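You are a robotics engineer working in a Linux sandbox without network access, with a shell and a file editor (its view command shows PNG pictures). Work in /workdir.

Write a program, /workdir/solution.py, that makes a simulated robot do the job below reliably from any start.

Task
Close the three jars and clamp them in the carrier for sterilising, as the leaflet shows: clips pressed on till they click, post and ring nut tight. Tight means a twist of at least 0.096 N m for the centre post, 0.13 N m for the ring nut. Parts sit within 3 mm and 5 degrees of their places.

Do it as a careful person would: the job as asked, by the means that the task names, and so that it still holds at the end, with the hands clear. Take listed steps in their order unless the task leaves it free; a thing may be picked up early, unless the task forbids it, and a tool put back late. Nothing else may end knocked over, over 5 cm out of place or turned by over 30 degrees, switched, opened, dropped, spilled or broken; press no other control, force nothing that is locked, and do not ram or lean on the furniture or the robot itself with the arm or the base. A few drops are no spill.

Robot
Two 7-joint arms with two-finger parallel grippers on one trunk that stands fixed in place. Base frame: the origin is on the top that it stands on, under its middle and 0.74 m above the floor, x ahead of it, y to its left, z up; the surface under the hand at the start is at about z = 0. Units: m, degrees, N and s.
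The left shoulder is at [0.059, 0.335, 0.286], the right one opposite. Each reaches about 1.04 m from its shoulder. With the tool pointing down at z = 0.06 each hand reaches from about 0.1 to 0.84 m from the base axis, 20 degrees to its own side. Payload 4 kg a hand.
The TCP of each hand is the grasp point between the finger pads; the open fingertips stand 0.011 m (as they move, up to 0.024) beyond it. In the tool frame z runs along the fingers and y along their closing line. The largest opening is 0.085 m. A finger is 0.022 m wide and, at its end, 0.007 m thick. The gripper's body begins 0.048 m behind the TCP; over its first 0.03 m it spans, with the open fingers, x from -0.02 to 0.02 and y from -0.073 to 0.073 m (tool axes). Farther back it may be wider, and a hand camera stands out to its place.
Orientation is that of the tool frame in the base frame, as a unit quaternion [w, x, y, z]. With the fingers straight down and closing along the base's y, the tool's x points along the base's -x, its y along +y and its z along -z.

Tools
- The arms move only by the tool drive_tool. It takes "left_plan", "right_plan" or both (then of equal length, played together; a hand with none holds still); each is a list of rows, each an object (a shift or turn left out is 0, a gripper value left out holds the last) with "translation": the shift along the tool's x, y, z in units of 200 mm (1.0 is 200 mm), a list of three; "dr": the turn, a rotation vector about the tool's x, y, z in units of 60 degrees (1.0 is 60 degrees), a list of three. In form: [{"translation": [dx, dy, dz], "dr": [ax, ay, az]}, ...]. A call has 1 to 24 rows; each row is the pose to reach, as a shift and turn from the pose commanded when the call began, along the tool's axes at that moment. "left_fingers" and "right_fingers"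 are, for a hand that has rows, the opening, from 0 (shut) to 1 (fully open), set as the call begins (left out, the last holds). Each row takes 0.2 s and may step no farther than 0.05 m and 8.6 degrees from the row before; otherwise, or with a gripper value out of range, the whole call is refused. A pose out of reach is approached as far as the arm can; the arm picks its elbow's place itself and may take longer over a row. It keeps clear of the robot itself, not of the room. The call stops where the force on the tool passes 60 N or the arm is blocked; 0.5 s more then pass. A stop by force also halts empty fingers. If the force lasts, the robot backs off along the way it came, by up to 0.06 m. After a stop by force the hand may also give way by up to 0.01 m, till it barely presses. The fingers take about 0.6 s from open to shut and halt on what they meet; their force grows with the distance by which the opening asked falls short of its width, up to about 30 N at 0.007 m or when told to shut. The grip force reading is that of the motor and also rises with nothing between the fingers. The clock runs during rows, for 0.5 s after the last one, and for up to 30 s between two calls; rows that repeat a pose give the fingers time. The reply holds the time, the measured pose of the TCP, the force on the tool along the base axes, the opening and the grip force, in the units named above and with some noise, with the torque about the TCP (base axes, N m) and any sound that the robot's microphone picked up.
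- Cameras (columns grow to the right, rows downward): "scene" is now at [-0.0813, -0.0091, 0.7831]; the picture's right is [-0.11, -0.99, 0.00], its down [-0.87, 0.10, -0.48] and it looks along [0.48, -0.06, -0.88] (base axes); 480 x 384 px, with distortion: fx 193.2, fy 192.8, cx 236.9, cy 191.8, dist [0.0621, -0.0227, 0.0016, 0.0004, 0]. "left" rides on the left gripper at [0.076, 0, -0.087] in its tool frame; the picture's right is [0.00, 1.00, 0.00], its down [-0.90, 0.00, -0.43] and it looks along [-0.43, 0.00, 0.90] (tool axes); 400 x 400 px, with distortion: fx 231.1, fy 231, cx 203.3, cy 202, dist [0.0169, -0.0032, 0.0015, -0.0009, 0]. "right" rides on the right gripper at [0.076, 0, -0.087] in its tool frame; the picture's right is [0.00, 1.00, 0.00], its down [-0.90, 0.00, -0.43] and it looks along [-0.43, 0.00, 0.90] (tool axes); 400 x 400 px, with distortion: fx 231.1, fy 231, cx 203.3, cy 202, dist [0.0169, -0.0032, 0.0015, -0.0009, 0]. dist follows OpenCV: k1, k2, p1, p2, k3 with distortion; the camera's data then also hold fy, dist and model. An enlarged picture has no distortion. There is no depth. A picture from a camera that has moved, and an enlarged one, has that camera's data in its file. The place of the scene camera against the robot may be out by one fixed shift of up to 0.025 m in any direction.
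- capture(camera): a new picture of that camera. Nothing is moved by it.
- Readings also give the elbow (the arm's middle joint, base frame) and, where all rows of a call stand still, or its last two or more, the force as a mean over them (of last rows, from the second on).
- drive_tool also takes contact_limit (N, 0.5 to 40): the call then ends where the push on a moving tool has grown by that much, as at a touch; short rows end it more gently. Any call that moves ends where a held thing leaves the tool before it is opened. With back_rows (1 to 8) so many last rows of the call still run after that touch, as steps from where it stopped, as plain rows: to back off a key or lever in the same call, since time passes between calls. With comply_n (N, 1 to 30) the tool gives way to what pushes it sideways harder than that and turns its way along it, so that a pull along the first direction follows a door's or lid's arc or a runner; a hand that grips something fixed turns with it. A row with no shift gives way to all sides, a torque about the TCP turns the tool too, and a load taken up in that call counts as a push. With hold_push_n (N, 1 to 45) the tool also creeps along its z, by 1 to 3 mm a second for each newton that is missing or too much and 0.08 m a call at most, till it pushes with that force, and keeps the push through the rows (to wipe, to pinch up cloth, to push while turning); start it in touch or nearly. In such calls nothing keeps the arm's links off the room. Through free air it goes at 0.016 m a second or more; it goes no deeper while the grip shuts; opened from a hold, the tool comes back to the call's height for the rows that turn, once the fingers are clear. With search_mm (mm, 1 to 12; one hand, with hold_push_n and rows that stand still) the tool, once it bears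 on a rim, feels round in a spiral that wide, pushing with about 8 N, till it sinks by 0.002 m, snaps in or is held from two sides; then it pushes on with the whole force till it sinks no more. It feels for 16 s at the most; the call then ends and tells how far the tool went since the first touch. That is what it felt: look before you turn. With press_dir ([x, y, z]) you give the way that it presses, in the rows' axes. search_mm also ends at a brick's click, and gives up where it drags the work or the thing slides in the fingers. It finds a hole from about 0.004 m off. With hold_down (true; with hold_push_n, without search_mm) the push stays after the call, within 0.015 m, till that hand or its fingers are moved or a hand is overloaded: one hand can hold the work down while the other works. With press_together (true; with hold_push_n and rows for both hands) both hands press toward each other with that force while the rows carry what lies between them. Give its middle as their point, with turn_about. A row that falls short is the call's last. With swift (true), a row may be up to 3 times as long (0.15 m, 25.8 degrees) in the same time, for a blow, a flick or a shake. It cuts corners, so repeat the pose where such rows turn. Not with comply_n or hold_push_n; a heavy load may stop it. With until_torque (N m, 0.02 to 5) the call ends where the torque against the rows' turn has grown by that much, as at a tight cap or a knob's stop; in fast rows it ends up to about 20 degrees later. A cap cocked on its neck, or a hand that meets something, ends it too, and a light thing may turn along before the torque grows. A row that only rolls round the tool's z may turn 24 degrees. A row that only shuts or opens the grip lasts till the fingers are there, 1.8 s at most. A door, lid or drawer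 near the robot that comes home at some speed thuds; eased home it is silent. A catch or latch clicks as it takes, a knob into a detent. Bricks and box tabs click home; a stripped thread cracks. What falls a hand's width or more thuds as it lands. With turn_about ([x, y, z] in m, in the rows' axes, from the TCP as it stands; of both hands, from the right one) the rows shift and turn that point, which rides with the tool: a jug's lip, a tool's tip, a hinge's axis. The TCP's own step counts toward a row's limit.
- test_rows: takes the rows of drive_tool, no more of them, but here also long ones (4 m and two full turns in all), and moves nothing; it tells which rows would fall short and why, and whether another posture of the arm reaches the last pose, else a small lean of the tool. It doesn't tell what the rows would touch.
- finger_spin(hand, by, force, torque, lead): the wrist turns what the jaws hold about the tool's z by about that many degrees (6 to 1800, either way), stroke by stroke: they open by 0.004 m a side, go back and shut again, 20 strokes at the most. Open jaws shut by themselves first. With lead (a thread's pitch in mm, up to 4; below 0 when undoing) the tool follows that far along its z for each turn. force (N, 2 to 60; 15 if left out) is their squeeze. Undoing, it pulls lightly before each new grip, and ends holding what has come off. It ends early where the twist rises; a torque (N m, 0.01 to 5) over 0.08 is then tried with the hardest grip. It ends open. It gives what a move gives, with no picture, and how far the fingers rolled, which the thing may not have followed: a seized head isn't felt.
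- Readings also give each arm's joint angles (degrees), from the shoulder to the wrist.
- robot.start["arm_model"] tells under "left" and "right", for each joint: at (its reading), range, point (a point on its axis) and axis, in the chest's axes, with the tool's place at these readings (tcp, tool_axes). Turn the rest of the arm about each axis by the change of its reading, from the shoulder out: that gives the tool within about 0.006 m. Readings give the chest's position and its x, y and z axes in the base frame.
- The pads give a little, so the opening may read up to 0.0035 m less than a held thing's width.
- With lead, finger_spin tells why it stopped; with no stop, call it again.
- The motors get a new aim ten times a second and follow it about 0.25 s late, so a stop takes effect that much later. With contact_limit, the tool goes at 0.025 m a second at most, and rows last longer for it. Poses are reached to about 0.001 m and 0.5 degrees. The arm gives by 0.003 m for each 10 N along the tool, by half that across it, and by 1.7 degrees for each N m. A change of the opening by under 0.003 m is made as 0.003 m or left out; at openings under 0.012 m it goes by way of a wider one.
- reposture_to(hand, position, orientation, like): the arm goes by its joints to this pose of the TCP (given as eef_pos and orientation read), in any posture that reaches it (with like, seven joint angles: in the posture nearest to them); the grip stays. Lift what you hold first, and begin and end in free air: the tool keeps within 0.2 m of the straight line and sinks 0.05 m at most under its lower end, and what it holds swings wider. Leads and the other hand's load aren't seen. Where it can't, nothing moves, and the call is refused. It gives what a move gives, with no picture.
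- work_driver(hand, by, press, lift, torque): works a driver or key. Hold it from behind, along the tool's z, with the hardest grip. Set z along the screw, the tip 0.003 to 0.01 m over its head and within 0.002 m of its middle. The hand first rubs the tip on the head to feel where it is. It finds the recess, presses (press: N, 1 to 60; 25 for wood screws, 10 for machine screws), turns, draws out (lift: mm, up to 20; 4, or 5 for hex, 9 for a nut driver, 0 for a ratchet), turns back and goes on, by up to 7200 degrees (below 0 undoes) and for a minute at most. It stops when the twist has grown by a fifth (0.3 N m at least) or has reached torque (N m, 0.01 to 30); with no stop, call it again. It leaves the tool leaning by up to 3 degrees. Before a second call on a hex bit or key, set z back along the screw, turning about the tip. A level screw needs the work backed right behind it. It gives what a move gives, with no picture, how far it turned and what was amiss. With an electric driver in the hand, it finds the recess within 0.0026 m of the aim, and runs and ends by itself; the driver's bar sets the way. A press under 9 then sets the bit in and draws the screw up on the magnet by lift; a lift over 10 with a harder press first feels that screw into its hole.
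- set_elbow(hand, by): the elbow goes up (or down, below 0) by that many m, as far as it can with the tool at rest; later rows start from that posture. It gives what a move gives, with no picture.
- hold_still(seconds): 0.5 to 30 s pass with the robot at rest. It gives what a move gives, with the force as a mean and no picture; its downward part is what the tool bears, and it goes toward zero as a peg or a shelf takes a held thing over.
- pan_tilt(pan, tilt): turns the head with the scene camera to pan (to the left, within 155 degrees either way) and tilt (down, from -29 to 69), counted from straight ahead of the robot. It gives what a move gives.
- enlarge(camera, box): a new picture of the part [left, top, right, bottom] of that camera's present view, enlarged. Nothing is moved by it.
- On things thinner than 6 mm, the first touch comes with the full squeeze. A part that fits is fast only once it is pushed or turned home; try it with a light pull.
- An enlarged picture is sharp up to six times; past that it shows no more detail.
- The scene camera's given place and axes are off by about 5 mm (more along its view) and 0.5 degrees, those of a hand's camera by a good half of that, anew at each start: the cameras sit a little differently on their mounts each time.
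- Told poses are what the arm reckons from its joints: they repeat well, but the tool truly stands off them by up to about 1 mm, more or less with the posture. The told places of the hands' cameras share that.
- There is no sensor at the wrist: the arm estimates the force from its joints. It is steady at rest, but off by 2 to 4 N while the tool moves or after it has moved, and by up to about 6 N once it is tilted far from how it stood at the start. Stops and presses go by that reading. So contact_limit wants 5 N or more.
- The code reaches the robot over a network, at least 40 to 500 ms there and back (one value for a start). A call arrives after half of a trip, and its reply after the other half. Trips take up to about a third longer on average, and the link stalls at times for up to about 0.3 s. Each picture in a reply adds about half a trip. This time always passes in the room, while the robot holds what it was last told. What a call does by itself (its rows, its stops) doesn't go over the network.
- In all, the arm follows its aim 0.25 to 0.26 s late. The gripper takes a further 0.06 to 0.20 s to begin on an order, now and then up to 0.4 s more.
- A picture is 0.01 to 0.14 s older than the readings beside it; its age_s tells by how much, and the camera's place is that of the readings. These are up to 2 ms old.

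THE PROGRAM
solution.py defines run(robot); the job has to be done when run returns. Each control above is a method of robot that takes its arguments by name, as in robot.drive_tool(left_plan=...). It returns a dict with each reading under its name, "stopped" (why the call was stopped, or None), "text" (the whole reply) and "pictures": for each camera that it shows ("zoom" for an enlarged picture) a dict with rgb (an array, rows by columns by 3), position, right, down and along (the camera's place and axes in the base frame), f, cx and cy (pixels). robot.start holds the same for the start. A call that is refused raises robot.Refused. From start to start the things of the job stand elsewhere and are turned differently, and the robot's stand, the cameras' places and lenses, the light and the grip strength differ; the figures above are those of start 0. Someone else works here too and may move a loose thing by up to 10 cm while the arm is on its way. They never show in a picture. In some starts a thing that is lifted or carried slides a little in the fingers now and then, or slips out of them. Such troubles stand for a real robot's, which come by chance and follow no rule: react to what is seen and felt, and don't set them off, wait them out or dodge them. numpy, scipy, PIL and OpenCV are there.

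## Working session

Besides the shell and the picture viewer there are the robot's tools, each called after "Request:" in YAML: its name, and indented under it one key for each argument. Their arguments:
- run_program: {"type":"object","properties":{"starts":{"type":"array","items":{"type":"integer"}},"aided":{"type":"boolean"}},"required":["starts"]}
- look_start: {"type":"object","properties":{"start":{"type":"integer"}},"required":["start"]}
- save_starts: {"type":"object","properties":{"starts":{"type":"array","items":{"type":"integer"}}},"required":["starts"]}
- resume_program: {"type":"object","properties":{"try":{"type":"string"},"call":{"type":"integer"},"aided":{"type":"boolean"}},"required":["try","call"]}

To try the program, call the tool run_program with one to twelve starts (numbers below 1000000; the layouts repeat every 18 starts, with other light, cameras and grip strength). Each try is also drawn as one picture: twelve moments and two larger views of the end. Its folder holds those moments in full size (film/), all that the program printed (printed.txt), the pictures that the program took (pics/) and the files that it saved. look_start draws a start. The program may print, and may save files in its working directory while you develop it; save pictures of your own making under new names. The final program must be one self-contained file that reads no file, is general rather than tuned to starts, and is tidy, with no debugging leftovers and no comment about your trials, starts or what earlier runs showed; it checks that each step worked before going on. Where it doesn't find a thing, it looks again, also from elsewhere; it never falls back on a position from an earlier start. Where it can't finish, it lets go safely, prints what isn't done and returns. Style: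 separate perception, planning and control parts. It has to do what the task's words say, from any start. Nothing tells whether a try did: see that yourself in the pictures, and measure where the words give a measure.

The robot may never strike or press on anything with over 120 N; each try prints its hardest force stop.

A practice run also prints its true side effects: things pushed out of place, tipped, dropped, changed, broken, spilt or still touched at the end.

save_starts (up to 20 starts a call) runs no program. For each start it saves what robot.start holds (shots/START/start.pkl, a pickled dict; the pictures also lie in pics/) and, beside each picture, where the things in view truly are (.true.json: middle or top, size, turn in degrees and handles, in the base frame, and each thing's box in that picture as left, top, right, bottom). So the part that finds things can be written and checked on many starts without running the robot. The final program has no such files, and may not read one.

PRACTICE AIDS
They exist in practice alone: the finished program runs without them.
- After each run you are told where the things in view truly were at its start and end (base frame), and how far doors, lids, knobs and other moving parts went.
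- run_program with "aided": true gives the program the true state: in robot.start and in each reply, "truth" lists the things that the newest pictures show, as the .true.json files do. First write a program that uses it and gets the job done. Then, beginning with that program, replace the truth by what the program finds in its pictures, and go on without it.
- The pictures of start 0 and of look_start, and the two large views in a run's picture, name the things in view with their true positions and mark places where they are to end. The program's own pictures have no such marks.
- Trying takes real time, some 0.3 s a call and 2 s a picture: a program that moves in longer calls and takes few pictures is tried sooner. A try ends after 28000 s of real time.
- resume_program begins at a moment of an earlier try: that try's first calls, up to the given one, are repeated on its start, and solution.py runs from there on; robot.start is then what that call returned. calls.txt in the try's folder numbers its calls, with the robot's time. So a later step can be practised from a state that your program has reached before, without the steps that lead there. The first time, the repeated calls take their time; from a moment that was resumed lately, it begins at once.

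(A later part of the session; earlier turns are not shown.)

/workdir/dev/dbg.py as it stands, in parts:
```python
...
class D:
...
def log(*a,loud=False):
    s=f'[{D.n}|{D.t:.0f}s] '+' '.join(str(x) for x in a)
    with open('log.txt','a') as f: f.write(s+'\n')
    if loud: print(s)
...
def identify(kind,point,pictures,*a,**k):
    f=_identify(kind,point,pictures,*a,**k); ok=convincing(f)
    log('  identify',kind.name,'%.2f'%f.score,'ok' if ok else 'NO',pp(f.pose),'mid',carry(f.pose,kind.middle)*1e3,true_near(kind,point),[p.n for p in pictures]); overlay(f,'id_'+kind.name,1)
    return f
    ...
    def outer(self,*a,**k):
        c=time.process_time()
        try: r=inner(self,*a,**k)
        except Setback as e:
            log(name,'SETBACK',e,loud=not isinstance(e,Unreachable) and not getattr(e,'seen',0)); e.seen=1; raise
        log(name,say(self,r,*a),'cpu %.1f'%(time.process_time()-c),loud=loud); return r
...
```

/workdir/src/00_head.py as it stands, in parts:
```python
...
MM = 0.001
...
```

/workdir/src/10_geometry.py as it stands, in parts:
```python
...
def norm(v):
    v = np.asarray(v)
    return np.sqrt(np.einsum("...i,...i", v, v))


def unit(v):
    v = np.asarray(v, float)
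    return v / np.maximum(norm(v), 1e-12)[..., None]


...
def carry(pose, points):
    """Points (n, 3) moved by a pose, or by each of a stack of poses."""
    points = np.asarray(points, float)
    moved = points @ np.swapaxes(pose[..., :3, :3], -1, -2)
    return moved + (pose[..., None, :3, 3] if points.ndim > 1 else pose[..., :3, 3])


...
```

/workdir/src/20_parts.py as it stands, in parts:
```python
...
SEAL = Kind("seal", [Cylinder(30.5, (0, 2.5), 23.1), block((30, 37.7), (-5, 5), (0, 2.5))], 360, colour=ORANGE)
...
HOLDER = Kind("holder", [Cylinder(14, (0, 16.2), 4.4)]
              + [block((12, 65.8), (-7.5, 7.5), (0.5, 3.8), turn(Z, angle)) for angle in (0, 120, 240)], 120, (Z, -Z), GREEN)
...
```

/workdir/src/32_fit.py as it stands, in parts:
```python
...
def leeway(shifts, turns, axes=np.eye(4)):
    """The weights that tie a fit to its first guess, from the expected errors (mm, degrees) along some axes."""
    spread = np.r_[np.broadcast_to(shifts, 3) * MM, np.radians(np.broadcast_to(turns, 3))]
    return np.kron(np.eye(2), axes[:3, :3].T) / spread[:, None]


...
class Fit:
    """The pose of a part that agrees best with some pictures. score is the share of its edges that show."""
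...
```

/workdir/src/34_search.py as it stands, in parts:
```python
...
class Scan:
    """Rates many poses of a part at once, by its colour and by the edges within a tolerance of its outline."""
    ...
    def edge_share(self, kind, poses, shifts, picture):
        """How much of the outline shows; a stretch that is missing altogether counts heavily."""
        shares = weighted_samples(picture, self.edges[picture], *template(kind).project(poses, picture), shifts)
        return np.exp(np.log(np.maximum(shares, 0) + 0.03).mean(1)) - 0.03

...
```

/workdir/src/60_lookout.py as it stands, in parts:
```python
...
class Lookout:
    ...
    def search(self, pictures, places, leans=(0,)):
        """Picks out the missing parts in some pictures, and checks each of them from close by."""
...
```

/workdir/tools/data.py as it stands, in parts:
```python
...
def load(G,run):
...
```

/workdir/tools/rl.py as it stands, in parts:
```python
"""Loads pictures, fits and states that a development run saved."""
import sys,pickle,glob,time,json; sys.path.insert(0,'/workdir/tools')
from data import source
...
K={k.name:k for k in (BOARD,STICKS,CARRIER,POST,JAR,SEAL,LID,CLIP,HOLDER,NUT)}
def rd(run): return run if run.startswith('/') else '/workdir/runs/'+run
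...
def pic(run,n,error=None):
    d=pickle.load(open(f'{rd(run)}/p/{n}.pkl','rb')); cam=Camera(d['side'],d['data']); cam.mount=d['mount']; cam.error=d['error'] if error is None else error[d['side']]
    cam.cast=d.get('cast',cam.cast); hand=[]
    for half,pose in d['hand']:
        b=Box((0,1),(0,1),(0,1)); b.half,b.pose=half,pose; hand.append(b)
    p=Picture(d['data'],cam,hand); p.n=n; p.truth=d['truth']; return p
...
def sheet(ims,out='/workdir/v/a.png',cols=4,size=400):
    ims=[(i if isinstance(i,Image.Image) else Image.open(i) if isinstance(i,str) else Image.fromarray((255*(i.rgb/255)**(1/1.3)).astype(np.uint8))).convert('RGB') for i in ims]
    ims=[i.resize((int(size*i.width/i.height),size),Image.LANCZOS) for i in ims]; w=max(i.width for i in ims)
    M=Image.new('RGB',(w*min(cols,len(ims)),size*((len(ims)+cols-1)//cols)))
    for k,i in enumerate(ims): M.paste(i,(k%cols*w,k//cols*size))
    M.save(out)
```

Request:
run_program:
  starts: [0,1,2,4,6,8]
  aided: true

```text
start 0: the program ran to its end; ended at 384 s after 153 calls; force stops 0; side effects: none; picture: runs/017_start0/film.png
truly, at the start (base frame, m): little coulis jar middle [0.247, 0.106, 0.05], turned 169.0 degrees; rubber seal middle [0.269, 0.235, 0.019], turned -90.0 degrees; glass lid middle [0.235, -0.237, 0.018], turned -93.0 degrees; little coulis jar middle [0.371, 0.096, 0.05], turned -8.0 degrees; rubber seal middle [0.365, 0.235, 0.019], turned -90.0 degrees; glass lid middle [0.365, -0.24, 0.018], turned -90.0 degrees; little coulis jar middle [0.47, 0.152, 0.05], turned -179.0 degrees; rubber seal middle [0.461, 0.235, 0.019], turned -90.0 degrees; glass lid middle [0.461, -0.24, 0.018], turned -90.0 degrees; three-armed holder middle [0.278, -0.13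, 0.018], turned 90.0 degrees; spring clip middle [0.274, -0.329, 0.017], turned -70.0 degrees; spring clip middle [0.228, -0.355, 0.017], turned 121.0 degrees; spring clip middle [0.453, -0.319, 0.017], turned 83.0 degrees; centre post middle [0.255, 0.015, 0.072], turned -90.0 degrees; ring nut middle [0.212, -0.008, 0.014], turned 88.0 degrees; jar carrier leaflet middle [0.629, -0.204, 0.133], turned -90.0 degrees
truly, at the end (base frame, m): little coulis jar middle [0.247, 0.106, 0.05], turned 169.0 degrees; rubber seal middle [0.269, 0.235, 0.019], turned -90.0 degrees; glass lid middle [0.235, -0.237, 0.018], turned -93.0 degrees; little coulis jar middle [0.371, 0.096, 0.05], turned -8.0 degrees; rubber seal middle [0.365, 0.235, 0.019], turned -90.0 degrees; glass lid middle [0.365, -0.24, 0.018], turned -90.0 degrees; little coulis jar middle [0.47, 0.152, 0.05], turned -179.0 degrees; rubber seal middle [0.461, 0.235, 0.019], turned -90.0 degrees; glass lid middle [0.461, -0.24, 0.018], turned -90.0 degrees; three-armed holder middle [0.278, -0.13, 0.018], turned 90.0 degrees; spring clip middle [0.274, -0.329, 0.017], turned -70.0 degrees; spring clip middle [0.228, -0.355, 0.017], turned 121.0 degrees; spring clip middle [0.453, -0.319, 0.017], turned 83.0 degrees; centre post middle [0.255, 0.015, 0.072], turned -90.0 degrees; ring nut middle [0.212, -0.008, 0.014], turned 88.0 degrees; jar carrier work board middle [0.365, -0.055, 0.012], turned -90.0 degrees
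[152|380s] survey board (366.3,-54.7,-0.0|y-0.2 t0.2) missing [] cpu 72.7

start 1: the program ran to its end; ended at 333 s after 155 calls; force stops 0; side effects: none; picture: runs/017_start1/film.png
truly, at the start (base frame, m): little coulis jar middle [0.225, 0.08, 0.05], turned -62.0 degrees; rubber seal middle [0.269, 0.235, 0.019], turned -90.0 degrees; glass lid middle [0.209, -0.256, 0.016], turned 116.0 degrees; little coulis jar middle [0.365, 0.13, 0.05], turned -90.0 degrees; rubber seal middle [0.365, 0.235, 0.019], turned -90.0 degrees; glass lid middle [0.365, -0.24, 0.018], turned -90.0 degrees; little coulis jar middle [0.488, 0.107, 0.05], turned -172.0 degrees; rubber seal middle [0.461, 0.235, 0.019], turned -90.0 degrees; glass lid middle [0.456, -0.207, 0.018], turned -25.0 degrees; three-armed holder middle [0.278, -0.13, 0.018], turned 90.0 degrees; spring clip middle [0.263, -0.396, 0.017], turned 4.0 degrees; spring clip middle [0.335, -0.307, 0.017], turned 14.0 degrees; spring clip middle [0.429, -0.389, 0.017], turned 165.0 degrees; centre post middle [0.255, 0.015, 0.072], turned -90.0 degrees; ring nut middle [0.27, -0.023, 0.02], turned 151.0 degrees; jar carrier leaflet middle [0.628, -0.203, 0.133], turned -90.0 degrees
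truly, at the end (base frame, m): little coulis jar middle [0.225, 0.08, 0.05], turned -62.0 degrees; rubber seal middle [0.269, 0.235, 0.019], turned -90.0 degrees; glass lid middle [0.209, -0.256, 0.016], turned 116.0 degrees; little coulis jar middle [0.365, 0.13, 0.05], turned -90.0 degrees; rubber seal middle [0.365, 0.235, 0.019], turned -90.0 degrees; glass lid middle [0.365, -0.24, 0.018], turned -90.0 degrees; little coulis jar middle [0.488, 0.107, 0.05], turned -172.0 degrees; rubber seal middle [0.461, 0.235, 0.019], turned -90.0 degrees; glass lid middle [0.456, -0.207, 0.018], turned -25.0 degrees; three-armed holder middle [0.278, -0.13, 0.018], turned 90.0 degrees; spring clip middle [0.263, -0.396, 0.017], turned 4.0 degrees; spring clip middle [0.335, -0.307, 0.017], turned 14.0 degrees; spring clip middle [0.429, -0.389, 0.017], turned 165.0 degrees; centre post middle [0.255, 0.015, 0.072], turned -90.0 degrees; ring nut middle [0.27, -0.023, 0.02], turned 151.0 degrees; jar carrier leaflet middle [0.628, -0.203, 0.133], turned -90.0 degrees
[154|331s] survey board (364.8,-55.8,0.4|y-0.1 t0.1) missing [] cpu 115.5

start 2: the program ran to its end; ended at 384 s after 165 calls; force stops 0; side effects: none; picture: runs/017_start2/film.png
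truly, at the start (base frame, m): little coulis jar middle [0.223, 0.147, 0.05], turned -143.0 degrees; rubber seal middle [0.269, 0.235, 0.019], turned -90.0 degrees; glass lid middle [0.358, -0.412, 0.017], turned -132.0 degrees; little coulis jar middle [0.368, 0.11, 0.05], turned 151.0 degrees; rubber seal middle [0.365, 0.235, 0.019], turned -90.0 degrees; glass lid middle [0.365, -0.24, 0.018], turned -90.0 degrees; little coulis jar middle [0.495, 0.134, 0.05], turned 134.0 degrees; rubber seal middle [0.461, 0.235, 0.019], turned -90.0 degrees; glass lid middle [0.482, -0.207, 0.018], turned -77.0 degrees; three-armed holder middle [0.215, -0.111, 0.018], turned -155.0 degrees; spring clip middle [0.214, -0.398, 0.017], turned -108.0 degrees; spring clip middle [0.308, -0.296, 0.017], turned -171.0 degrees; spring clip middle [0.482, -0.406, 0.017], turned 84.0 degrees; centre post middle [0.255, 0.015, 0.072], turned -90.0 degrees; ring nut middle [0.257, 0.055, 0.02], turned 38.0 degrees; jar carrier leaflet middle [0.632, -0.228, 0.133], turned -89.0 degrees
truly, at the end (base frame, m): little coulis jar middle [0.223, 0.147, 0.05], turned -143.0 degrees; rubber seal middle [0.269, 0.235, 0.019], turned -90.0 degrees; glass lid middle [0.358, -0.412, 0.017], turned -132.0 degrees; little coulis jar middle [0.368, 0.11, 0.05], turned 151.0 degrees; rubber seal middle [0.365, 0.235, 0.019], turned -90.0 degrees; glass lid middle [0.365, -0.24, 0.018], turned -90.0 degrees; little coulis jar middle [0.495, 0.134, 0.05], turned 134.0 degrees; rubber seal middle [0.461, 0.235, 0.019], turned -90.0 degrees; glass lid middle [0.482, -0.207, 0.018], turned -77.0 degrees; three-armed holder middle [0.215, -0.111, 0.018], turned -155.0 degrees; spring clip middle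 [0.214, -0.398, 0.017], turned -108.0 degrees; spring clip middle [0.308, -0.296, 0.017], turned -171.0 degrees; spring clip middle [0.482, -0.406, 0.017], turned 84.0 degrees; centre post middle [0.255, 0.015, 0.072], turned -90.0 degrees; ring nut middle [0.257, 0.055, 0.02], turned 38.0 degrees; jar carrier work board middle [0.365, -0.055, 0.012], turned -90.0 degrees
[164|382s] survey board (364.0,-55.5,0.5|y0.1 t0.2) missing [] cpu 166.8

start 4: the program ran to its end; ended at 315 s after 159 calls; force stops 0; side effects: none; picture: runs/017_start4/film.png
truly, at the start (base frame, m): little coulis jar middle [0.169, 0.14, 0.05], turned 122.0 degrees; rubber seal middle [0.219, 0.235, 0.019], turned -90.0 degrees; glass lid middle [0.23, -0.262, 0.018], turned 78.0 degrees; little coulis jar middle [0.343, 0.112, 0.05], turned 148.0 degrees; rubber seal middle [0.315, 0.235, 0.019], turned -90.0 degrees; glass lid middle [0.315, -0.24, 0.018], turned -90.0 degrees; little coulis jar middle [0.445, 0.116, 0.05], turned -44.0 degrees; rubber seal middle [0.411, 0.235, 0.019], turned -90.0 degrees; glass lid middle [0.411, -0.24, 0.018], turned -90.0 degrees; three-armed holder middle [0.228, -0.13, 0.018], turned 90.0 degrees; spring clip middle [0.244, -0.412, 0.016], turned 31.0 degrees; spring clip middle [0.315, -0.345, 0.03], turned -90.0 degrees; spring clip middle [0.449, -0.358, 0.017], turned -88.0 degrees; centre post middle [0.205, 0.015, 0.072], turned -90.0 degrees; ring nut middle [0.155, -0.036, 0.015], turned -90.0 degrees; jar carrier leaflet middle [0.591, -0.214, 0.133], turned -90.0 degrees
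truly, at the end (base frame, m): little coulis jar middle [0.169, 0.14, 0.05], turned 122.0 degrees; rubber seal middle [0.219, 0.235, 0.019], turned -90.0 degrees; glass lid middle [0.23, -0.262, 0.018], turned 78.0 degrees; little coulis jar middle [0.343, 0.112, 0.05], turned 148.0 degrees; rubber seal middle [0.315, 0.235, 0.019], turned -90.0 degrees; glass lid middle [0.315, -0.24, 0.018], turned -90.0 degrees; little coulis jar middle [0.445, 0.116, 0.05], turned -44.0 degrees; rubber seal middle [0.411, 0.235, 0.019], turned -90.0 degrees; glass lid middle [0.411, -0.24, 0.018], turned -90.0 degrees; three-armed holder middle [0.228, -0.13, 0.018], turned 90.0 degrees; spring clip middle [0.244, -0.412, 0.016], turned 31.0 degrees; spring clip middle [0.315, -0.345, 0.03], turned -90.0 degrees; spring clip middle [0.449, -0.358, 0.017], turned -88.0 degrees; centre post middle [0.205, 0.015, 0.072], turned -90.0 degrees; ring nut middle [0.155, -0.036, 0.015], turned -90.0 degrees; jar carrier work board middle [0.315, -0.055, 0.012], turned -90.0 degrees
[158|313s] survey board (314.2,-55.2,-0.1|y0.1 t0.3) missing [] cpu 74.8

start 6: the program ran to its end; ended at 318 s after 146 calls; force stops 0; side effects: none; picture: runs/017_start6/film.png
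truly, at the start (base frame, m): little coulis jar middle [0.143, 0.091, 0.029], turned -97.0 degrees; rubber seal middle [0.269, 0.235, 0.019], turned -90.0 degrees; glass lid middle [0.257, -0.253, 0.018], turned -68.0 degrees; little coulis jar middle [0.365, 0.13, 0.05], turned -90.0 degrees; rubber seal middle [0.365, 0.235, 0.019], turned -90.0 degrees; glass lid middle [0.372, -0.258, 0.018], turned -79.0 degrees; little coulis jar middle [0.586, 0.12, 0.029], turned -94.0 degrees; rubber seal middle [0.461, 0.235, 0.019], turned -90.0 degrees; glass lid middle [0.466, -0.265, 0.018], turned -4.0 degrees; three-armed holder middle [0.278, -0.13, 0.018], turned 90.0 degrees; spring clip middle [0.221, -0.363, 0.017], turned -126.0 degrees; spring clip middle [0.338, -0.348, 0.017], turned 93.0 degrees; spring clip middle [0.382, -0.408, 0.017], turned -90.0 degrees; centre post middle [0.255, 0.015, 0.072], turned -90.0 degrees; ring nut middle [0.25, -0.045, 0.037], turned -90.0 degrees; jar carrier leaflet middle [0.632, -0.215, 0.133], turned -89.0 degrees
truly, at the end (base frame, m): little coulis jar middle [0.143, 0.091, 0.029], turned -97.0 degrees; rubber seal middle [0.269, 0.235, 0.019], turned -90.0 degrees; glass lid middle [0.257, -0.253, 0.018], turned -68.0 degrees; little coulis jar middle [0.365, 0.13, 0.05], turned -90.0 degrees; rubber seal middle [0.365, 0.235, 0.019], turned -90.0 degrees; little coulis jar middle [0.586, 0.12, 0.029], turned -94.0 degrees; rubber seal middle [0.461, 0.235, 0.019], turned -90.0 degrees; three-armed holder middle [0.278, -0.13, 0.018], turned 90.0 degrees; spring clip middle [0.221, -0.363, 0.017], turned -126.0 degrees; spring clip middle [0.338, -0.348, 0.017], turned 93.0 degrees; spring clip middle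 [0.382, -0.408, 0.017], turned -90.0 degrees; centre post middle [0.255, 0.015, 0.072], turned -90.0 degrees; ring nut middle [0.25, -0.045, 0.037], turned -90.0 degrees; jar carrier work board middle [0.365, -0.055, 0.012], turned -90.0 degrees; carrier base middle [0.405, -0.055, 0.025], turned -90.0 degrees; little blue t-shirt middle [0.486, 0.433, 0.035], its own corners (two of the hem, then the upper outer ends) [[0.411, 0.435, 0.002], [0.477, 0.44, 0.001], [0.539, 0.342, 0.001], [0.428, 0.515, 0.001]], the middle of its top edge [0.575, 0.41, 0.002], 21% lying open
[145|316s] survey board (365.5,-55.5,0.3|y0.1 t0.2) missing [] cpu 102.6

start 8: the program ran to its end; ended at 356 s after 166 calls; force stops 0; side effects: none; picture: runs/017_start8/film.png
truly, at the start (base frame, m): little coulis jar middle [0.247, 0.101, 0.05], turned -137.0 degrees; rubber seal middle [0.269, 0.235, 0.019], turned -90.0 degrees; glass lid middle [0.258, -0.31, 0.018], turned 102.0 degrees; little coulis jar middle [0.374, 0.112, 0.05], turned -137.0 degrees; rubber seal middle [0.365, 0.235, 0.019], turned -90.0 degrees; little coulis jar middle [0.58, 0.104, 0.03], turned 94.0 degrees; rubber seal middle [0.461, 0.235, 0.019], turned -90.0 degrees; glass lid middle [0.461, -0.24, 0.018], turned -90.0 degrees; three-armed holder middle [0.202, -0.137, 0.016], turned -49.0 degrees; spring clip middle [0.301, -0.408, 0.017], turned -176.0 degrees; spring clip middle [0.346, -0.372, 0.017], turned 19.0 degrees; spring clip middle [0.47, -0.391, 0.017], turned 165.0 degrees; centre post middle [0.255, 0.015, 0.072], turned -90.0 degrees; ring nut middle [0.208, 0.019, 0.014], turned 152.0 degrees; jar carrier leaflet middle [0.63, -0.22, 0.133], turned -90.0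 degrees; carrier base middle [0.405, -0.055, 0.025], turned -90.0 degrees
truly, at the end (base frame, m): little coulis jar middle [0.247, 0.101, 0.05], turned -137.0 degrees; rubber seal middle [0.269, 0.235, 0.019], turned -90.0 degrees; glass lid middle [0.258, -0.31, 0.018], turned 102.0 degrees; little coulis jar middle [0.374, 0.112, 0.05], turned -137.0 degrees; rubber seal middle [0.365, 0.235, 0.019], turned -90.0 degrees; little coulis jar middle [0.58, 0.104, 0.03], turned 94.0 degrees; rubber seal middle [0.461, 0.235, 0.019], turned -90.0 degrees; glass lid middle [0.461, -0.24, 0.018], turned -90.0 degrees; three-armed holder middle [0.202, -0.137, 0.016], turned -49.0 degrees; spring clip middle [0.301, -0.408, 0.017], turned -176.0 degrees; spring clip middle [0.346, -0.372, 0.017], turned 19.0 degrees; spring clip middle [0.47, -0.391, 0.017], turned 165.0 degrees; centre post middle [0.255, 0.015, 0.072], turned -90.0 degrees; ring nut middle [0.208, 0.019, 0.014], turned 152.0 degrees; jar carrier leaflet middle [0.63, -0.22, 0.133], turned -90.0 degrees; carrier base middle [0.405, -0.055, 0.025], turned -90.0 degrees
[165|354s] survey board (364.3,-55.2,-0.1|y0.1 t0.4) missing [] cpu 127.3
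```

```bash
cd /workdir; for s in 0 1 2; do echo == $s; grep -E "identify|calibrate|SETBACK|!!" runs/017_start$s/log.txt | cut -c1-170; done
```

```text
== 0
[15|35s] calibrate right [ 1.9  1.7 -0.6] [-0.12, 0.36, 0.16] carrier (406.1,-55.0,9.7|y59.7 t0.4) cpu 4.0
[37|81s] calibrate left [-2.4  0.8  1. ] [-0.06, -0.05, -0.17] carrier (405.8,-53.9,9.7|y59.7 t0.3) cpu 1.5
[55|132s]   identify jar 0.64 ok (470.6,152.6,12.4|y-4.0 t0.4) mid [470.3 152.5  52.4] TRUE(470,152,50|y-179 t0 z10-90) [51, 53, 55]
[61|146s]   identify seal 0.84 ok (369.7,235.3,20.5|y179.6 t0.3) mid [366.  235.3  21.7] TRUE(365,235,19|y-90 t0 z18-21) [57, 59, 61]
[68|166s]   identify jar 0.64 ok (371.8,96.0,12.1|y-10.1 t0.4) mid [371.5  96.1  52.1] TRUE(371,96,50|y-8 t0 z10-90) [63, 65, 68]
[74|179s]   identify seal 0.81 ok (273.2,236.1,20.3|y179.7 t0.7) mid [269.6 236.1  21.5] TRUE(269,235,19|y-90 t0 z18-21) [70, 72, 74]
[80|191s]   identify seal 0.84 ok (465.6,236.5,20.3|y180.0 t0.8) mid [462.  236.5  21.5] TRUE(461,235,19|y-90 t0 z18-21) [76, 78, 80]
[92|227s]   identify jar 0.64 ok (247.5,107.5,11.5|y-5.7 t0.2) mid [247.5 107.6  51.5] TRUE(247,106,50|y169 t0 z10-90) [84, 86, 92]
[99|244s]   identify post 0.67 ok (255.4,15.0,10.5|y-7.1 t0.3) mid [255.2  15.2  72.6] TRUE(255,15,72|y-90 t0 z10-135) [94, 96, 99]
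[106|266s]   identify nut 0.83 ok (185.5,-6.0,14.7|y87.4 t90.6) mid [212.1  -7.2  14.5] TRUE(212,-8,14|y88 t91 z-1-28) [102, 104, 106]
[113|284s]   identify holder 0.77 ok (265.0,-128.9,9.9|y-0.4 t0.1) mid [ 265.  -128.9   18. ] TRUE(278,-130,18|y90 t0 z10-26) [108, 111, 113]
[120|301s]   identify lid 0.61 ok (462.2,-240.2,10.0|y-8.4 t0.5) mid [ 462.2 -240.2   17.5] TRUE(461,-240,18|y-90 t0 z10-25) [116, 118, 120]
[126|316s]   identify lid 0.65 ok (235.9,-236.5,10.2|y-3.0 t0.5) mid [ 235.9 -236.6   17.7] TRUE(235,-237,18|y-93 t0 z10-25) [122, 124, 126]
[132|327s]   identify lid 0.61 ok (365.9,-239.5,10.1|y-0.4 t0.3) mid [ 365.9 -239.6   17.6] TRUE(365,-240,18|y-90 t0 z10-25) [128, 130, 132]
[138|341s]   identify clip 0.66 ok (434.1,-315.7,16.7|y82.4 t88.3) mid [ 453.9 -318.3   17.3] TRUE(453,-319,17|y83 t90 z10-24) [134, 136, 138]
[145|359s]   identify clip 0.70 ok (293.4,-322.1,17.2|y-70.4 t89.6) mid [ 274.5 -328.8   17.4] TRUE(274,-329,17|y-70 t90 z10-24) [141, 143, 145]
[152|380s]   identify clip 0.71 ok (211.7,-364.8,17.5|y121.2 t90.2) mid [ 228.8 -354.5   17.5] TRUE(228,-355,17|y121 t90 z10-24) [147, 149, 152]
== 1
[15|26s] calibrate right [-0.4 -0.2  0.5] [-0.11, -0.24, -0.19] carrier (404.4,-55.3,10.1|y59.9 t0.1) cpu 2.3
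[37|62s] calibrate left [-0.2 -0.2 -2.9] [-0.1, 0.01, -0.01] carrier (405.1,-56.0,10.1|y60.0 t0.1) cpu 1.5
[55|108s]   identify seal 0.84 ok (464.3,233.6,20.3|y-179.9 t0.2) mid [460.7 233.6  21.5] TRUE(461,235,19|y-90 t0 z18-21) [51, 53, 55]
[61|120s]   identify jar 0.62 ok (364.6,128.8,11.6|y-2.2 t0.0) mid [364.6 128.9  51.6] TRUE(365,130,50|y-90 t0 z10-90) [57, 59, 61]
[67|129s]   identify jar 0.61 ok (488.1,105.3,11.9|y-5.7 t0.4) mid [488.2 105.6  51.9] TRUE(488,107,50|y-172 t0 z10-90) [63, 65, 67]
[73|139s]   identify post 0.72 ok (254.3,13.5,11.1|y-2.3 t0.1) mid [254.2  13.6  73.2] TRUE(255,15,72|y-90 t0 z10-135) [69, 71, 73]
[79|149s]   identify nut 0.83 ok (257.3,-47.4,27.7|y150.7 t106.0) mid [269.9 -25.1  20.4] TRUE(270,-23,20|y151 t106 z-1-41) [75, 77, 79]
[85|160s]   identify jar 0.58 ok (225.2,78.3,12.0|y-7.4 t0.4) mid [225.4  78.5  52. ] TRUE(225,80,50|y-62 t0 z10-90) [81, 83, 85]
[91|170s]   identify seal 0.79 ok (273.8,234.1,20.0|y-179.5 t0.3) mid [270.2 234.1  21.2] TRUE(269,235,19|y-90 t0 z18-21) [87, 89, 91]
[97|180s]   identify seal 0.81 ok (369.8,233.7,19.8|y-179.7 t0.4) mid [366.2 233.7  21. ] TRUE(365,235,19|y-90 t0 z18-21) [93, 95, 97]
[103|194s]   identify holder 0.71 ok (265.4,-131.2,11.0|y0.0 t0.1) mid [ 265.4 -131.2   19.1] TRUE(278,-130,18|y90 t0 z10-26) [99, 101, 103]
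[110|211s]   identify lid 0.59 ok (210.2,-256.3,9.8|y0.4 t16.6) mid [ 208.  -256.3   17. ] TRUE(209,-256,16|y116 t17 z-3-35) [106, 108, 110]
[116|223s]   identify lid 0.72 ok (364.1,-240.1,11.1|y2.4 t0.2) mid [ 364.1 -240.1   18.6] TRUE(365,-240,18|y-90 t0 z10-25) [112, 114, 116]
[122|234s]   identify lid 0.71 ok (455.5,-207.3,11.2|y7.8 t0.2) mid [ 455.5 -207.3   18.7] TRUE(456,-207,18|y-25 t0 z10-25) [118, 120, 122]
[128|245s]   identify clip 0.74 ok (329.0,-287.8,18.4|y14.1 t88.3) mid [ 333.9 -307.2   19. ] TRUE(335,-307,17|y14 t90 z10-24) [124, 126, 128]
[135|258s]   identify clip 0.72 ok (422.4,-408.1,19.4|y164.7 t90.8) mid [ 427.7 -388.8   19.1] TRUE(429,-389,17|y165 t90 z10-24) [131, 133, 135]
[137|262s] view SETBACK the right camera cannot get a view
[137|262s] view SETBACK the right camera cannot get a view
[154|331s]   identify clip 0.65 ok (260.9,-376.7,17.4|y4.0 t89.3) mid [ 262.3 -396.7   17.6] TRUE(263,-396,17|y4 t90 z10-24) [143, 152, 154]
== 2
[15|28s] calibrate right [-2.8 -0.3 -2.1] [0.14, -0.09, 0.07] carrier (404.1,-54.6,10.1|y60.5 t0.1) cpu 2.3
[37|61s] calibrate left [-0.4  0.4 -3.5] [0.15, -0.0, -0.1] carrier (403.8,-54.7,10.0|y59.8 t0.1) cpu 1.4
[55|106s]   identify jar 0.60 ok (493.6,133.7,11.2|y-5.7 t0.4) mid [493.8 133.9  51.2] TRUE(495,134,50|y134 t0 z10-90) [51, 53, 55]
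[61|116s]   identify jar 0.66 ok (366.4,109.1,12.1|y-5.7 t0.5) mid [366.7 109.3  52.1] TRUE(368,110,50|y151 t0 z10-90) [57, 59, 61]
[67|126s]   identify seal 0.84 ok (464.8,235.0,20.9|y179.9 t0.4) mid [461.2 235.1  22.2] TRUE(461,235,19|y-90 t0 z18-21) [63, 65, 67]
[73|135s]   identify post 0.77 ok (254.2,14.4,11.9|y-6.4 t0.2) mid [254.2  14.6  74. ] TRUE(255,15,72|y-90 t0 z10-135) [69, 71, 73]
[79|146s]   identify nut 0.87 ok (239.8,74.8,28.9|y38.0 t105.9) mid [255.6  54.7  21.6] TRUE(257,55,20|y38 t106 z-1-41) [75, 77, 79]
[85|157s]   identify jar 0.61 ok (222.5,146.8,12.7|y-9.2 t0.2) mid [222.6 146.8  52.7] TRUE(223,147,50|y-143 t0 z10-90) [81, 83, 85]
[92|172s]   identify holder 0.67 ok (218.8,-123.4,10.9|y114.4 t0.0) mid [ 218.8 -123.4   19. ] TRUE(215,-111,18|y-155 t0 z10-26) [87, 89, 92]
[98|183s]   identify seal 0.85 ok (272.6,235.9,20.7|y179.8 t0.2) mid [269.  236.   21.9] TRUE(269,235,19|y-90 t0 z18-21) [94, 96, 98]
[104|193s]   identify clip 0.32 NO (370.6,300.3,16.3|y0.6 t21.3) mid [371.2 293.   34.9] TRUE(308,-296,17|y-171 t90 z10-24) [100, 102, 104]
[110|204s]   identify clip 0.32 NO (392.1,301.4,8.1|y-0.3 t10.4) mid [395.7 302.1  27.8] TRUE(308,-296,17|y-171 t90 z10-24) [106, 108, 110]
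[116|216s]   identify seal 0.83 ok (369.0,235.4,20.4|y179.8 t0.3) mid [365.4 235.5  21.7] TRUE(365,235,19|y-90 t0 z18-21) [112, 114, 116]
[122|228s]   identify clip 0.46 ok (275.7,303.0,51.0|y-179.7 t157.0) mid [283.6 302.6  32.6] TRUE(308,-296,17|y-171 t90 z10-24) [118, 120, 122]
[129|242s]   identify lid 0.60 ok (482.2,-205.7,11.2|y-12.4 t0.2) mid [ 482.2 -205.7   18.7] TRUE(482,-207,18|y-77 t0 z10-25) [125, 127, 129]
[135|254s]   identify lid 0.64 ok (364.6,-239.6,11.8|y-8.3 t0.2) mid [ 364.7 -239.6   19.3] TRUE(365,-240,18|y-90 t0 z10-25) [131, 133, 135]
[137|256s] view SETBACK the right camera cannot get a view
[137|256s] view SETBACK the right camera cannot get a view
[144|301s]   identify lid 0.68 ok (356.8,-411.3,10.6|y2.4 t6.9) mid [ 356.9 -412.2   18.1] TRUE(358,-412,17|y-132 t7 z4-29) [140, 142, 144]
[151|318s]   identify clip 0.73 ok (311.2,-315.5,19.4|y-171.4 t89.5) mid [ 308.2 -295.7   19.5] TRUE(308,-296,17|y-171 t90 z10-24) [147, 149, 151]
[153|322s] view SETBACK the right camera cannot get a view
[153|322s] view SETBACK the right camera cannot get a view
[164|382s]   identify clip 0.71 ok (229.3,-406.3,26.9|y-108.6 t117.4) mid [ 213.1 -398.8   17.7] TRUE(214,-398,17|y-108 t117 z-5-39) [156, 158, 164]
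```

```bash
cd /workdir && for s in 4 6 8; do echo == $s; grep -E "identify|calibrate|SETBACK|!!" runs/017_start$s/log.txt | sed -E 's/ +/ /g; s/\[[0-9, ]+\]$//' | cut -c1-150; done; python3 -c "
import sys; sys.path.insert(0,'tools')
from rl import *
sheet(['runs/017_start2/o/0122_id_clip.jpg','runs/017_start2/o/0104_id_clip.jpg'],cols=1,size=330)"
```

```text
== 4
[15|27s] calibrate right [-0.9 -0.2 -2.6] [-0.01, 0.21, 0.12] carrier (354.3,-54.9,9.7|y60.1 t0.3) cpu 1.3
[37|69s] calibrate left [1. 0.7 0.7] [-0.07, 0.06, -0.0] carrier (354.6,-55.2,9.7|y60.1 t0.2) cpu 1.5
[55|118s] identify seal 0.83 ok (413.9,234.7,20.4|y-179.8 t0.6) mid [410.2 234.6 21.6] TRUE(411,235,19|y-90 t0 z18-21) 
[61|128s] identify jar 0.62 ok (342.2,111.3,12.1|y-14.5 t0.2) mid [342.2 111.2 52.1] TRUE(343,112,50|y148 t0 z10-90) 
[67|139s] identify jar 0.63 ok (444.6,115.2,11.7|y-3.1 t0.3) mid [444.7 115.4 51.7] TRUE(445,116,50|y-44 t0 z10-90) 
[73|149s] identify post 0.60 ok (204.3,14.4,11.9|y-11.2 t0.2) mid [204.5 14.3 74. ] TRUE(205,15,72|y-90 t0 z10-135) 
[80|165s] identify holder 0.72 ok (214.6,-130.6,10.0|y0.4 t0.2) mid [ 214.6 -130.5 18.1] TRUE(228,-130,18|y90 t0 z10-26) 
[86|177s] identify jar 0.64 ok (168.8,139.5,11.8|y-11.8 t0.2) mid [168.9 139.6 51.8] TRUE(169,140,50|y122 t0 z10-90) 
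[92|186s] identify seal 0.81 ok (319.2,234.7,20.3|y-179.7 t0.1) mid [315.6 234.6 21.6] TRUE(315,235,19|y-90 t0 z18-21) 
[98|196s] identify seal 0.80 ok (223.1,234.7,19.9|y-179.8 t0.2) mid [219.5 234.7 21.1] TRUE(219,235,19|y-90 t0 z18-21) 
[108|216s] identify nut 0.84 ok (178.1,-36.1,29.7|y-89.3 t121.3) mid [155.4 -36.3 15.9] TRUE(155,-36,15|y-90 t121 z-11-41) 
[116|235s] identify lid 0.72 ok (314.2,-239.4,10.3|y-16.6 t0.2) mid [ 314.2 -239.4 17.8] TRUE(315,-240,18|y-90 t0 z10-25) 
[122|245s] identify lid 0.71 ok (410.4,-239.5,10.1|y-8.5 t0.4) mid [ 410.4 -239.6 17.6] TRUE(411,-240,18|y-90 t0 z10-25) 
[128|255s] identify lid 0.64 ok (229.6,-261.5,10.2|y-12.5 t0.3) mid [ 229.6 -261.6 17.7] TRUE(230,-262,18|y78 t0 z10-25) 
[134|267s] identify clip 0.70 ok (468.1,-357.0,16.9|y-87.7 t89.4) mid [ 448.1 -357.8 17.1] TRUE(449,-358,17|y-88 t90 z10-24) 
[140|276s] identify clip 0.72 ok (315.0,-344.2,11.1|y90.0 t0.2) mid [ 315. -344.3 31.1] TRUE(315,-345,30|y-90 t0 z10-50) 
[146|290s] identify clip 0.38 NO (314.5,-360.7,17.0|y90.5 t16.2) mid [ 314.8 -366.3 36.2] TRUE(315,-345,30|y-90 t0 z10-50) 
[152|302s] identify clip 0.29 NO (314.4,-367.9,50.7|y89.0 t177.9) mid [ 314.4 -368.6 30.7] TRUE(315,-345,30|y-90 t0 z10-50) 
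[158|313s] identify clip 0.41 ok (315.2,-359.3,17.1|y90.3 t22.1) mid [ 315. -351.8 35.6] TRUE(315,-345,30|y-90 t0 z10-50) 
== 6
[17|30s] calibrate left [-0. -0.6 -0.1] [-0.17, 0.07, -0.09] carrier (404.8,-54.8,9.8|y60.1 t0.2) cpu 1.5
[38|74s] calibrate right [-0.4 -0.8 0.3] [-0.15, -0.24, 0.09] carrier (405.8,-54.6,9.8|y60.0 t0.2) cpu 3.0
[56|116s] identify lid 0.73 ok (467.6,-265.0,10.7|y-19.2 t0.3) mid [ 467.6 -265. 18.2] TRUE(466,-265,18|y-4 t0 z10-25) 
[62|127s] identify lid 0.71 ok (258.1,-253.2,10.0|y-7.1 t0.3) mid [ 258.1 -253.2 17.5] TRUE(257,-253,18|y-68 t0 z10-25) 
[68|137s] identify post 0.67 ok (256.0,15.1,11.9|y-7.8 t0.2) mid [256.2 15. 74.1] TRUE(255,15,72|y-90 t0 z10-135) 
[74|149s] identify nut 0.81 ok (251.0,-44.5,11.3|y90.2 t0.3) mid [251.1 -44.5 37.9] TRUE(250,-45,37|y-90 t0 z10-64) 
[80|160s] identify holder 0.74 ok (265.7,-129.8,10.7|y0.2 t0.3) mid [ 265.6 -129.8 18.8] TRUE(278,-130,18|y90 t0 z10-26) 
[86|170s] identify lid 0.70 ok (373.0,-257.8,10.7|y-16.5 t0.2) mid [ 373.1 -257.8 18.2] TRUE(372,-258,18|y-79 t0 z10-25) 
[88|174s] view SETBACK the right camera cannot get a view
[88|174s] view SETBACK the right camera cannot get a view
[95|220s] identify clip 0.68 ok (401.5,-407.9,17.1|y-89.7 t89.6) mid [ 381.5 -408. 17.2] TRUE(382,-408,17|y-90 t90 z5-29) 
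[101|232s] identify jar 0.67 ok (364.0,129.8,11.8|y-9.2 t0.3) mid [364.1 129.8 51.8] TRUE(365,130,50|y-90 t0 z10-90) 
[107|242s] identify jar 0.39 ok (180.2,97.0,25.9|y2.7 t85.4) mid [140.8 91.1 29.1] TRUE(143,91,29|y-97 t87 z-10-67) 
[113|252s] identify seal 0.81 ok (272.0,234.4,20.1|y-179.8 t0.4) mid [268.4 234.4 21.3] TRUE(269,235,19|y-90 t0 z18-21) 
[119|265s] identify seal 0.81 ok (368.4,234.3,20.2|y-179.9 t0.3) mid [364.8 234.3 21.5] TRUE(365,235,19|y-90 t0 z18-21) 
[126|280s] identify jar 0.36 ok (547.3,119.6,26.6|y-99.0 t87.1) mid [587.3 119.7 28.6] TRUE(586,120,29|y-94 t87 z-16-74) 
[132|289s] identify seal 0.81 ok (465.4,235.5,20.5|y-179.8 t0.4) mid [461.7 235.5 21.7] TRUE(461,235,19|y-90 t0 z18-21) 
[139|303s] identify clip 0.77 ok (319.2,-348.9,18.1|y92.9 t90.3) mid [ 339.2 -347.9 18. ] TRUE(338,-348,17|y93 t90 z10-24) 
[145|316s] identify clip 0.70 ok (238.4,-376.2,17.1|y-126.3 t89.1) mid [ 222.3 -364.4 17.4] TRUE(221,-363,17|y-126 t90 z10-24) 
== 8
[15|26s] calibrate left [ 1. -2.7 -3. ] [-0.04, 0.17, -0.03] carrier (403.7,-55.6,10.0|y60.1 t0.4) cpu 1.4
[36|63s] calibrate right [ 0.2 -0.5 -1.1] [0.14, -0.18, -0.07] carrier (404.7,-54.2,10.0|y59.9 t0.4) cpu 4.4
[60|124s] identify lid 0.75 ok (461.0,-238.8,9.7|y-19.3 t0.5) mid [ 461. -238.8 17.2] TRUE(461,-240,18|y-90 t0 z10-25) 
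[66|135s] identify lid 0.73 ok (365.3,-239.8,9.4|y7.9 t0.2) mid [ 365.4 -239.8 16.9] TRUE(365,-240,18|y-90 t0 z10-25) 
[73|154s] identify clip 0.69 ok (464.6,-409.8,16.1|y164.7 t89.0) mid [ 469.8 -390.5 16.4] TRUE(470,-391,17|y165 t90 z10-24) 
[79|164s] identify lid 0.72 ok (258.9,-309.7,9.2|y3.8 t0.1) mid [ 258.9 -309.7 16.7] TRUE(258,-310,18|y102 t0 z10-25) 
[85|174s] identify holder 0.68 ok (213.7,-127.2,9.2|y101.4 t10.3) mid [ 212.2 -127.3 17.1] TRUE(202,-137,16|y-49 t10 z-6-38) 
[91|184s] identify post 0.55 ok (253.7,14.9,10.6|y1.1 t0.7) mid [254.4 15. 72.7] TRUE(255,15,72|y-90 t0 z10-135) 
[97|194s] identify clip 0.69 ok (339.0,-352.3,16.3|y18.4 t89.3) mid [ 345.3 -371.3 16.6] TRUE(346,-372,17|y19 t90 z10-24) 
[103|205s] identify nut 0.78 ok (194.5,-4.0,13.6|y152.4 t89.4) mid [206.8 19.5 13.9] TRUE(208,19,14|y152 t90 z-3-31) 
[113|226s] identify jar 0.57 ok (371.3,110.9,10.5|y-14.5 t0.6) mid [371.7 111.1 50.5] TRUE(374,112,50|y-137 t0 z10-90) 
[119|236s] identify jar 0.54 ok (244.1,99.9,10.6|y-0.4 t0.7) mid [244.4 100.2 50.6] TRUE(247,101,50|y-137 t0 z10-90) 
[125|246s] identify seal 0.79 ok (367.4,234.3,18.5|y-179.7 t0.7) mid [363.8 234.3 19.8] TRUE(365,235,19|y-90 t0 z18-21) 
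[131|255s] identify jar 0.35 ok (538.8,102.3,27.3|y136.7 t87.5) mid [578.7 103.5 29.1] TRUE(580,104,30|y94 t87 z-16-75) 
[137|265s] identify seal 0.79 ok (463.6,234.4,18.4|y-179.8 t0.4) mid [459.9 234.4 19.6] TRUE(461,235,19|y-90 t0 z18-21) 
[143|276s] identify seal 0.77 ok (272.1,234.9,18.4|y-179.8 t0.5) mid [268.5 234.9 19.7] TRUE(269,235,19|y-90 t0 z18-21) 
[149|288s] identify clip 0.34 NO (220.5,223.0,6.4|y88.2 t24.2) mid [228.6 221.5 24.6] TRUE(346,-372,17|y19 t90 z10-24) 
[155|300s] identify clip 0.29 NO (241.2,262.8,9.7|y-89.3 t103.8) mid [221.7 262.4 5. ] TRUE(346,-372,17|y19 t90 z10-24) 
[158|306s] view SETBACK the right camera cannot get a view
[158|306s] view SETBACK the right camera cannot get a view
[165|354s] identify clip 0.71 ok (299.5,-428.7,17.5|y-175.9 t91.0) mid [ 298. -408.8 17.2] TRUE(301,-408,17|y-176 t90 z10-24) 
```

View /workdir/v/a.png

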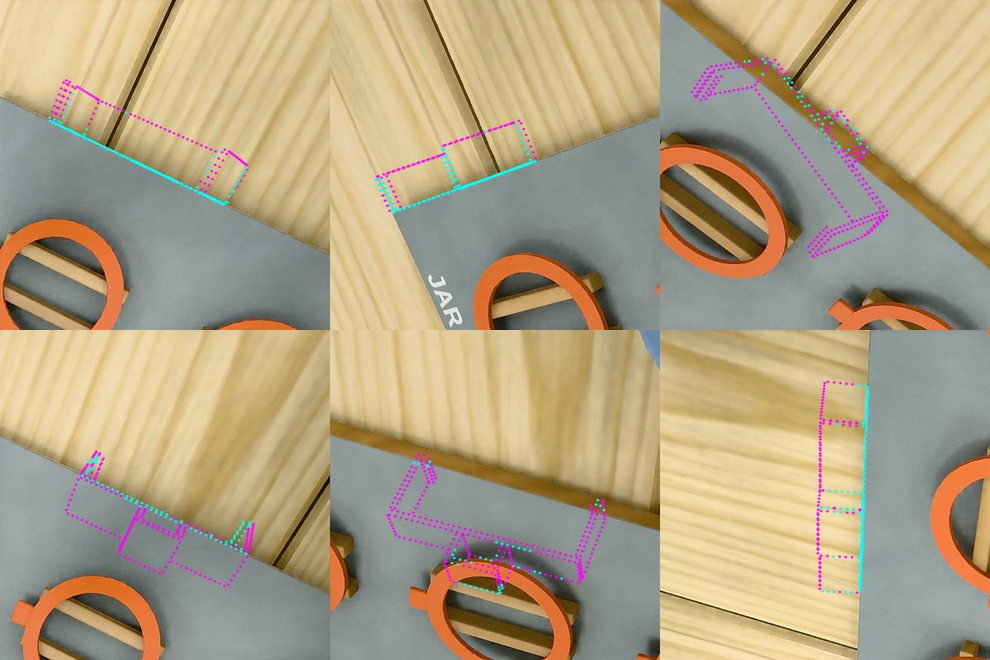

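```bash
cd /workdir && export OMP_NUM_THREADS=1 && cat > tools/idents.py <<'EOF'
"""The identify calls of development runs: (run, kind, pose, pictures, true?)"""
import sys,re; sys.path.insert(0,'/workdir/tools')
from rl import *
def idents(run):
    for l in open(rd(run)+'/log.txt'):
        m=re.search(r'identify (\w+) (\S+) (\w+) \((\S+?),(\S+?),(\S+?)\|.*mid \[(.*?)\] TRUE\((\S+?),(\S+?),(\S+?)\|.*\) \[(.*)\]',l)
        if m:
            mid=np.array([float(v) for v in m[7].split()])*1e-3; tr=np.array([float(m[i]) for i in(8,9,10)])*1e-3
            yield K[m[1]],mid,tr,[int(v) for v in m[11].split(',')]
def cached(run):
    f=rd(run)+'/idents.pkl'
    import os
    if not os.path.exists(f):
        out=[]
        for kind,mid,tr,ns in idents(run):
            fit=identify(kind,np.r_[mid[:2],0.012 if kind is SEAL else 0.008],[pic(run,n) for n in ns]); out.append((kind.name,fit.pose,tr,ns))
        pickle.dump(out,open(f,'wb'))
    return pickle.load(open(f,'rb'))
if __name__=='__main__':
    for run in sys.argv[1:]: cached(run)
EOF
python3 tools/idents.py 017_start0 017_start1 017_start2 & python3 tools/idents.py 017_start4 017_start6 017_start8; wait
cat > /tmp/t.py <<'EOF'
import sys; sys.path.insert(0,'/workdir/tools')
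from idents import *
import collections
R=collections.defaultdict(list)
for s in(0,1,2,4,6,8):
    run=f'017_start{s}'
    for name,pose,tr,ns in cached(run):
        kind=K[name]; P=[pic(run,n) for n in ns]; fit=Fit(kind,pose,P,reaches=Fit.REACHES[2:])
        true=norm(carry(fit.pose,kind.middle)[:2]-tr[:2])<(0.016 if kind is HOLDER else 0.005)
        scan,here=Scan(P,0.6*MM),(kind,fit.pose[None],np.zeros((1,3)))
        share=np.array([scan.edge_share(*here,p).item() for p in P])
        # range of each single picture
        rng=[]
        for p in P:
            f=Fit(kind,fit.pose,[p],leeway(10,0.2),reaches=Fit.REACHES[1:]); rng.append((carry(f.pose,kind.middle)[2]-tr[2])*1e3)
        R[name,true].append((fit.score,share.mean(),share.min(),np.sqrt(fit.score*share.mean()),(carry(fit.pose,kind.middle)[2]-tr[2])*1e3,np.mean(rng),P[0].camera.name=='left'))
np.set_printoptions(precision=2)
for k,v in sorted(R.items()):
    v=np.array(v); print(k,len(v),'min',v.min(0)[:4],'max',v.max(0)[:4],'dz L',v[v[:,6]>0][:,4:6].mean(0) if v[:,6].any() else '','R',v[v[:,6]==0][:,4:6].mean(0) if not v[:,6].all() else '')
EOF
python3 /tmp/t.py
```

```text
('clip', np.False_) 7 min [0.26 0.07 0.   0.15] max [0.46 0.22 0.07 0.32] dz L [10.92 11.22] R [2.08 1.34]
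('clip', np.True_) 17 min [0.65 0.28 0.22 0.44] max [0.79 0.49 0.46 0.62] dz L [0.55 0.39] R [0.74 0.79]
('holder', np.True_) 6 min [0.66 0.44 0.36 0.55] max [0.77 0.51 0.5  0.6 ] dz L [0.63 2.27] R [0.91 0.75]
('jar', np.True_) 18 min [0.35 0.16 0.13 0.24] max [0.67 0.27 0.25 0.42] dz L [1.4  1.18] R 
('lid', np.True_) 18 min [0.59 0.25 0.2  0.39] max [0.75 0.37 0.31 0.52] dz L [1.04 0.98] R [-0.07 -0.42]
('nut', np.True_) 6 min [0.78 0.29 0.24 0.48] max [0.87 0.34 0.31 0.53] dz L [0.84 0.46] R [ 0.4  -0.09]
('post', np.True_) 6 min [0.56 0.39 0.33 0.47] max [0.77 0.53 0.5  0.63] dz L [1.45 2.59] R [1.38 1.04]
('seal', np.True_) 18 min [0.77 0.27 0.18 0.46] max [0.85 0.38 0.33 0.57] dz L [2.23 2.43] R 
```

```bash
cd /workdir && export OMP_NUM_THREADS=1 && cat > /tmp/t.py <<'EOF'
import sys; sys.path.insert(0,'/workdir/tools')
from idents import *
import collections
R=collections.defaultdict(list)
for s in(0,1,2,4,6,8):
    run=f'017_start{s}'
    for name,pose,tr,ns in cached(run):
        kind=K[name]; P=[pic(run,n) for n in ns]
        if norm(carry(pose,kind.middle)[:2]-tr[:2])>(0.016 if kind is HOLDER else 0.005): continue
        A=np.zeros((3,3)); b=np.zeros(3); M=[]
        for p in P:
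            f=Fit(kind,pose,[p],leeway(10,0.2),reaches=Fit.REACHES[1:]); m=carry(f.pose,kind.middle); e=p.pose[:3,3]; d=unit(m-e); Q=np.eye(3)-np.outer(d,d); A+=Q; b+=Q@m; M.append((m,e))
        x=np.linalg.solve(A,b)
        R[name,P[0].camera.name].append(((x[2]-tr[2])*1e3,np.mean([100*(norm(x-e)/norm(m-e)-1) for m,e in M]),np.mean([norm(np.cross(x-m,unit(m-e)))*1e3 for m,e in M]),s))
np.set_printoptions(precision=2)
for k,v in sorted(R.items()):
    v=np.array(v); print(k,len(v),'parallax dz %.2f+-%.2f  size %.2f%%+-%.2f  miss %.2f'%(v[:,0].mean(),v[:,0].std(),v[:,1].mean(),v[:,1].std(),v[:,2].mean()))
for side in('left','right'):
  for s in(0,1,2,4,6,8):
    v=np.array([r for k,rs in R.items() if k[1]==side for r in rs if r[3]==s]); print(side,s,v[:,0].round(1))
EOF
python3 /tmp/t.py
```

```text
('clip', 'left') 4 parallax dz 0.67+-0.34  size -0.10%+-0.25  miss 0.49
('clip', 'right') 13 parallax dz 0.66+-0.97  size 0.05%+-0.37  miss 0.39
('holder', 'left') 4 parallax dz 0.39+-0.49  size 0.76%+-0.51  miss 0.54
('holder', 'right') 2 parallax dz 1.36+-0.21  size -0.25%+-0.03  miss 0.55
('jar', 'left') 18 parallax dz 1.25+-0.78  size -0.02%+-0.37  miss 0.52
('lid', 'left') 1 parallax dz 1.90+-0.00  size -0.36%+-0.00  miss 0.37
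('lid', 'right') 17 parallax dz 0.51+-0.68  size -0.36%+-0.14  miss 0.40
('nut', 'left') 4 parallax dz 1.41+-0.57  size -0.36%+-0.13  miss 0.59
('nut', 'right') 2 parallax dz 0.97+-0.12  size -0.39%+-0.39  miss 0.54
('post', 'left') 4 parallax dz 1.74+-0.76  size 0.39%+-0.48  miss 0.36
('post', 'right') 2 parallax dz 2.17+-0.15  size -0.42%+-0.88  miss 0.32
('seal', 'left') 18 parallax dz 1.53+-0.51  size 0.37%+-0.34  miss 0.49
left 0 [ 2.   1.5  0.8  1.5  0.6  0.9  0.6  1.2 -0.4]
left 1 [1.1 1.5 1.9 1.2 1.1 1.2 1.6 0.8 0.8 0.9]
left 2 [0.2 1.4 2.8 2.2 1.9 1.4 2.2 2.4 0.7 0.5 1.9]
left 4 [2.2 1.3 1.6 1.8 2.2 1.9 2.6 1.2 0.5]
left 6 [ 1.5  0.9 -0.1  1.2  1.8  2.7  0.2]
left 8 [ 1.2  1.2 -0.5  1.6  1.   1.3  1.1]
right 0 [-0.1  0.1  0.3 -0.   0.2  0.3]
right 1 [1.6 1.1 0.6 2.1 1.6]
right 2 [1.5 2.  2.8]
right 4 [0.3 0.5 0.3 0.4 1.1 0.9]
right 6 [ 0.3 -0.5  0.9 -0.2 -0.1  2.3  0.9  1.1]
right 8 [-0.   0.1 -0.3 -0.5 -0.2  2.   1.1  1.6]
```

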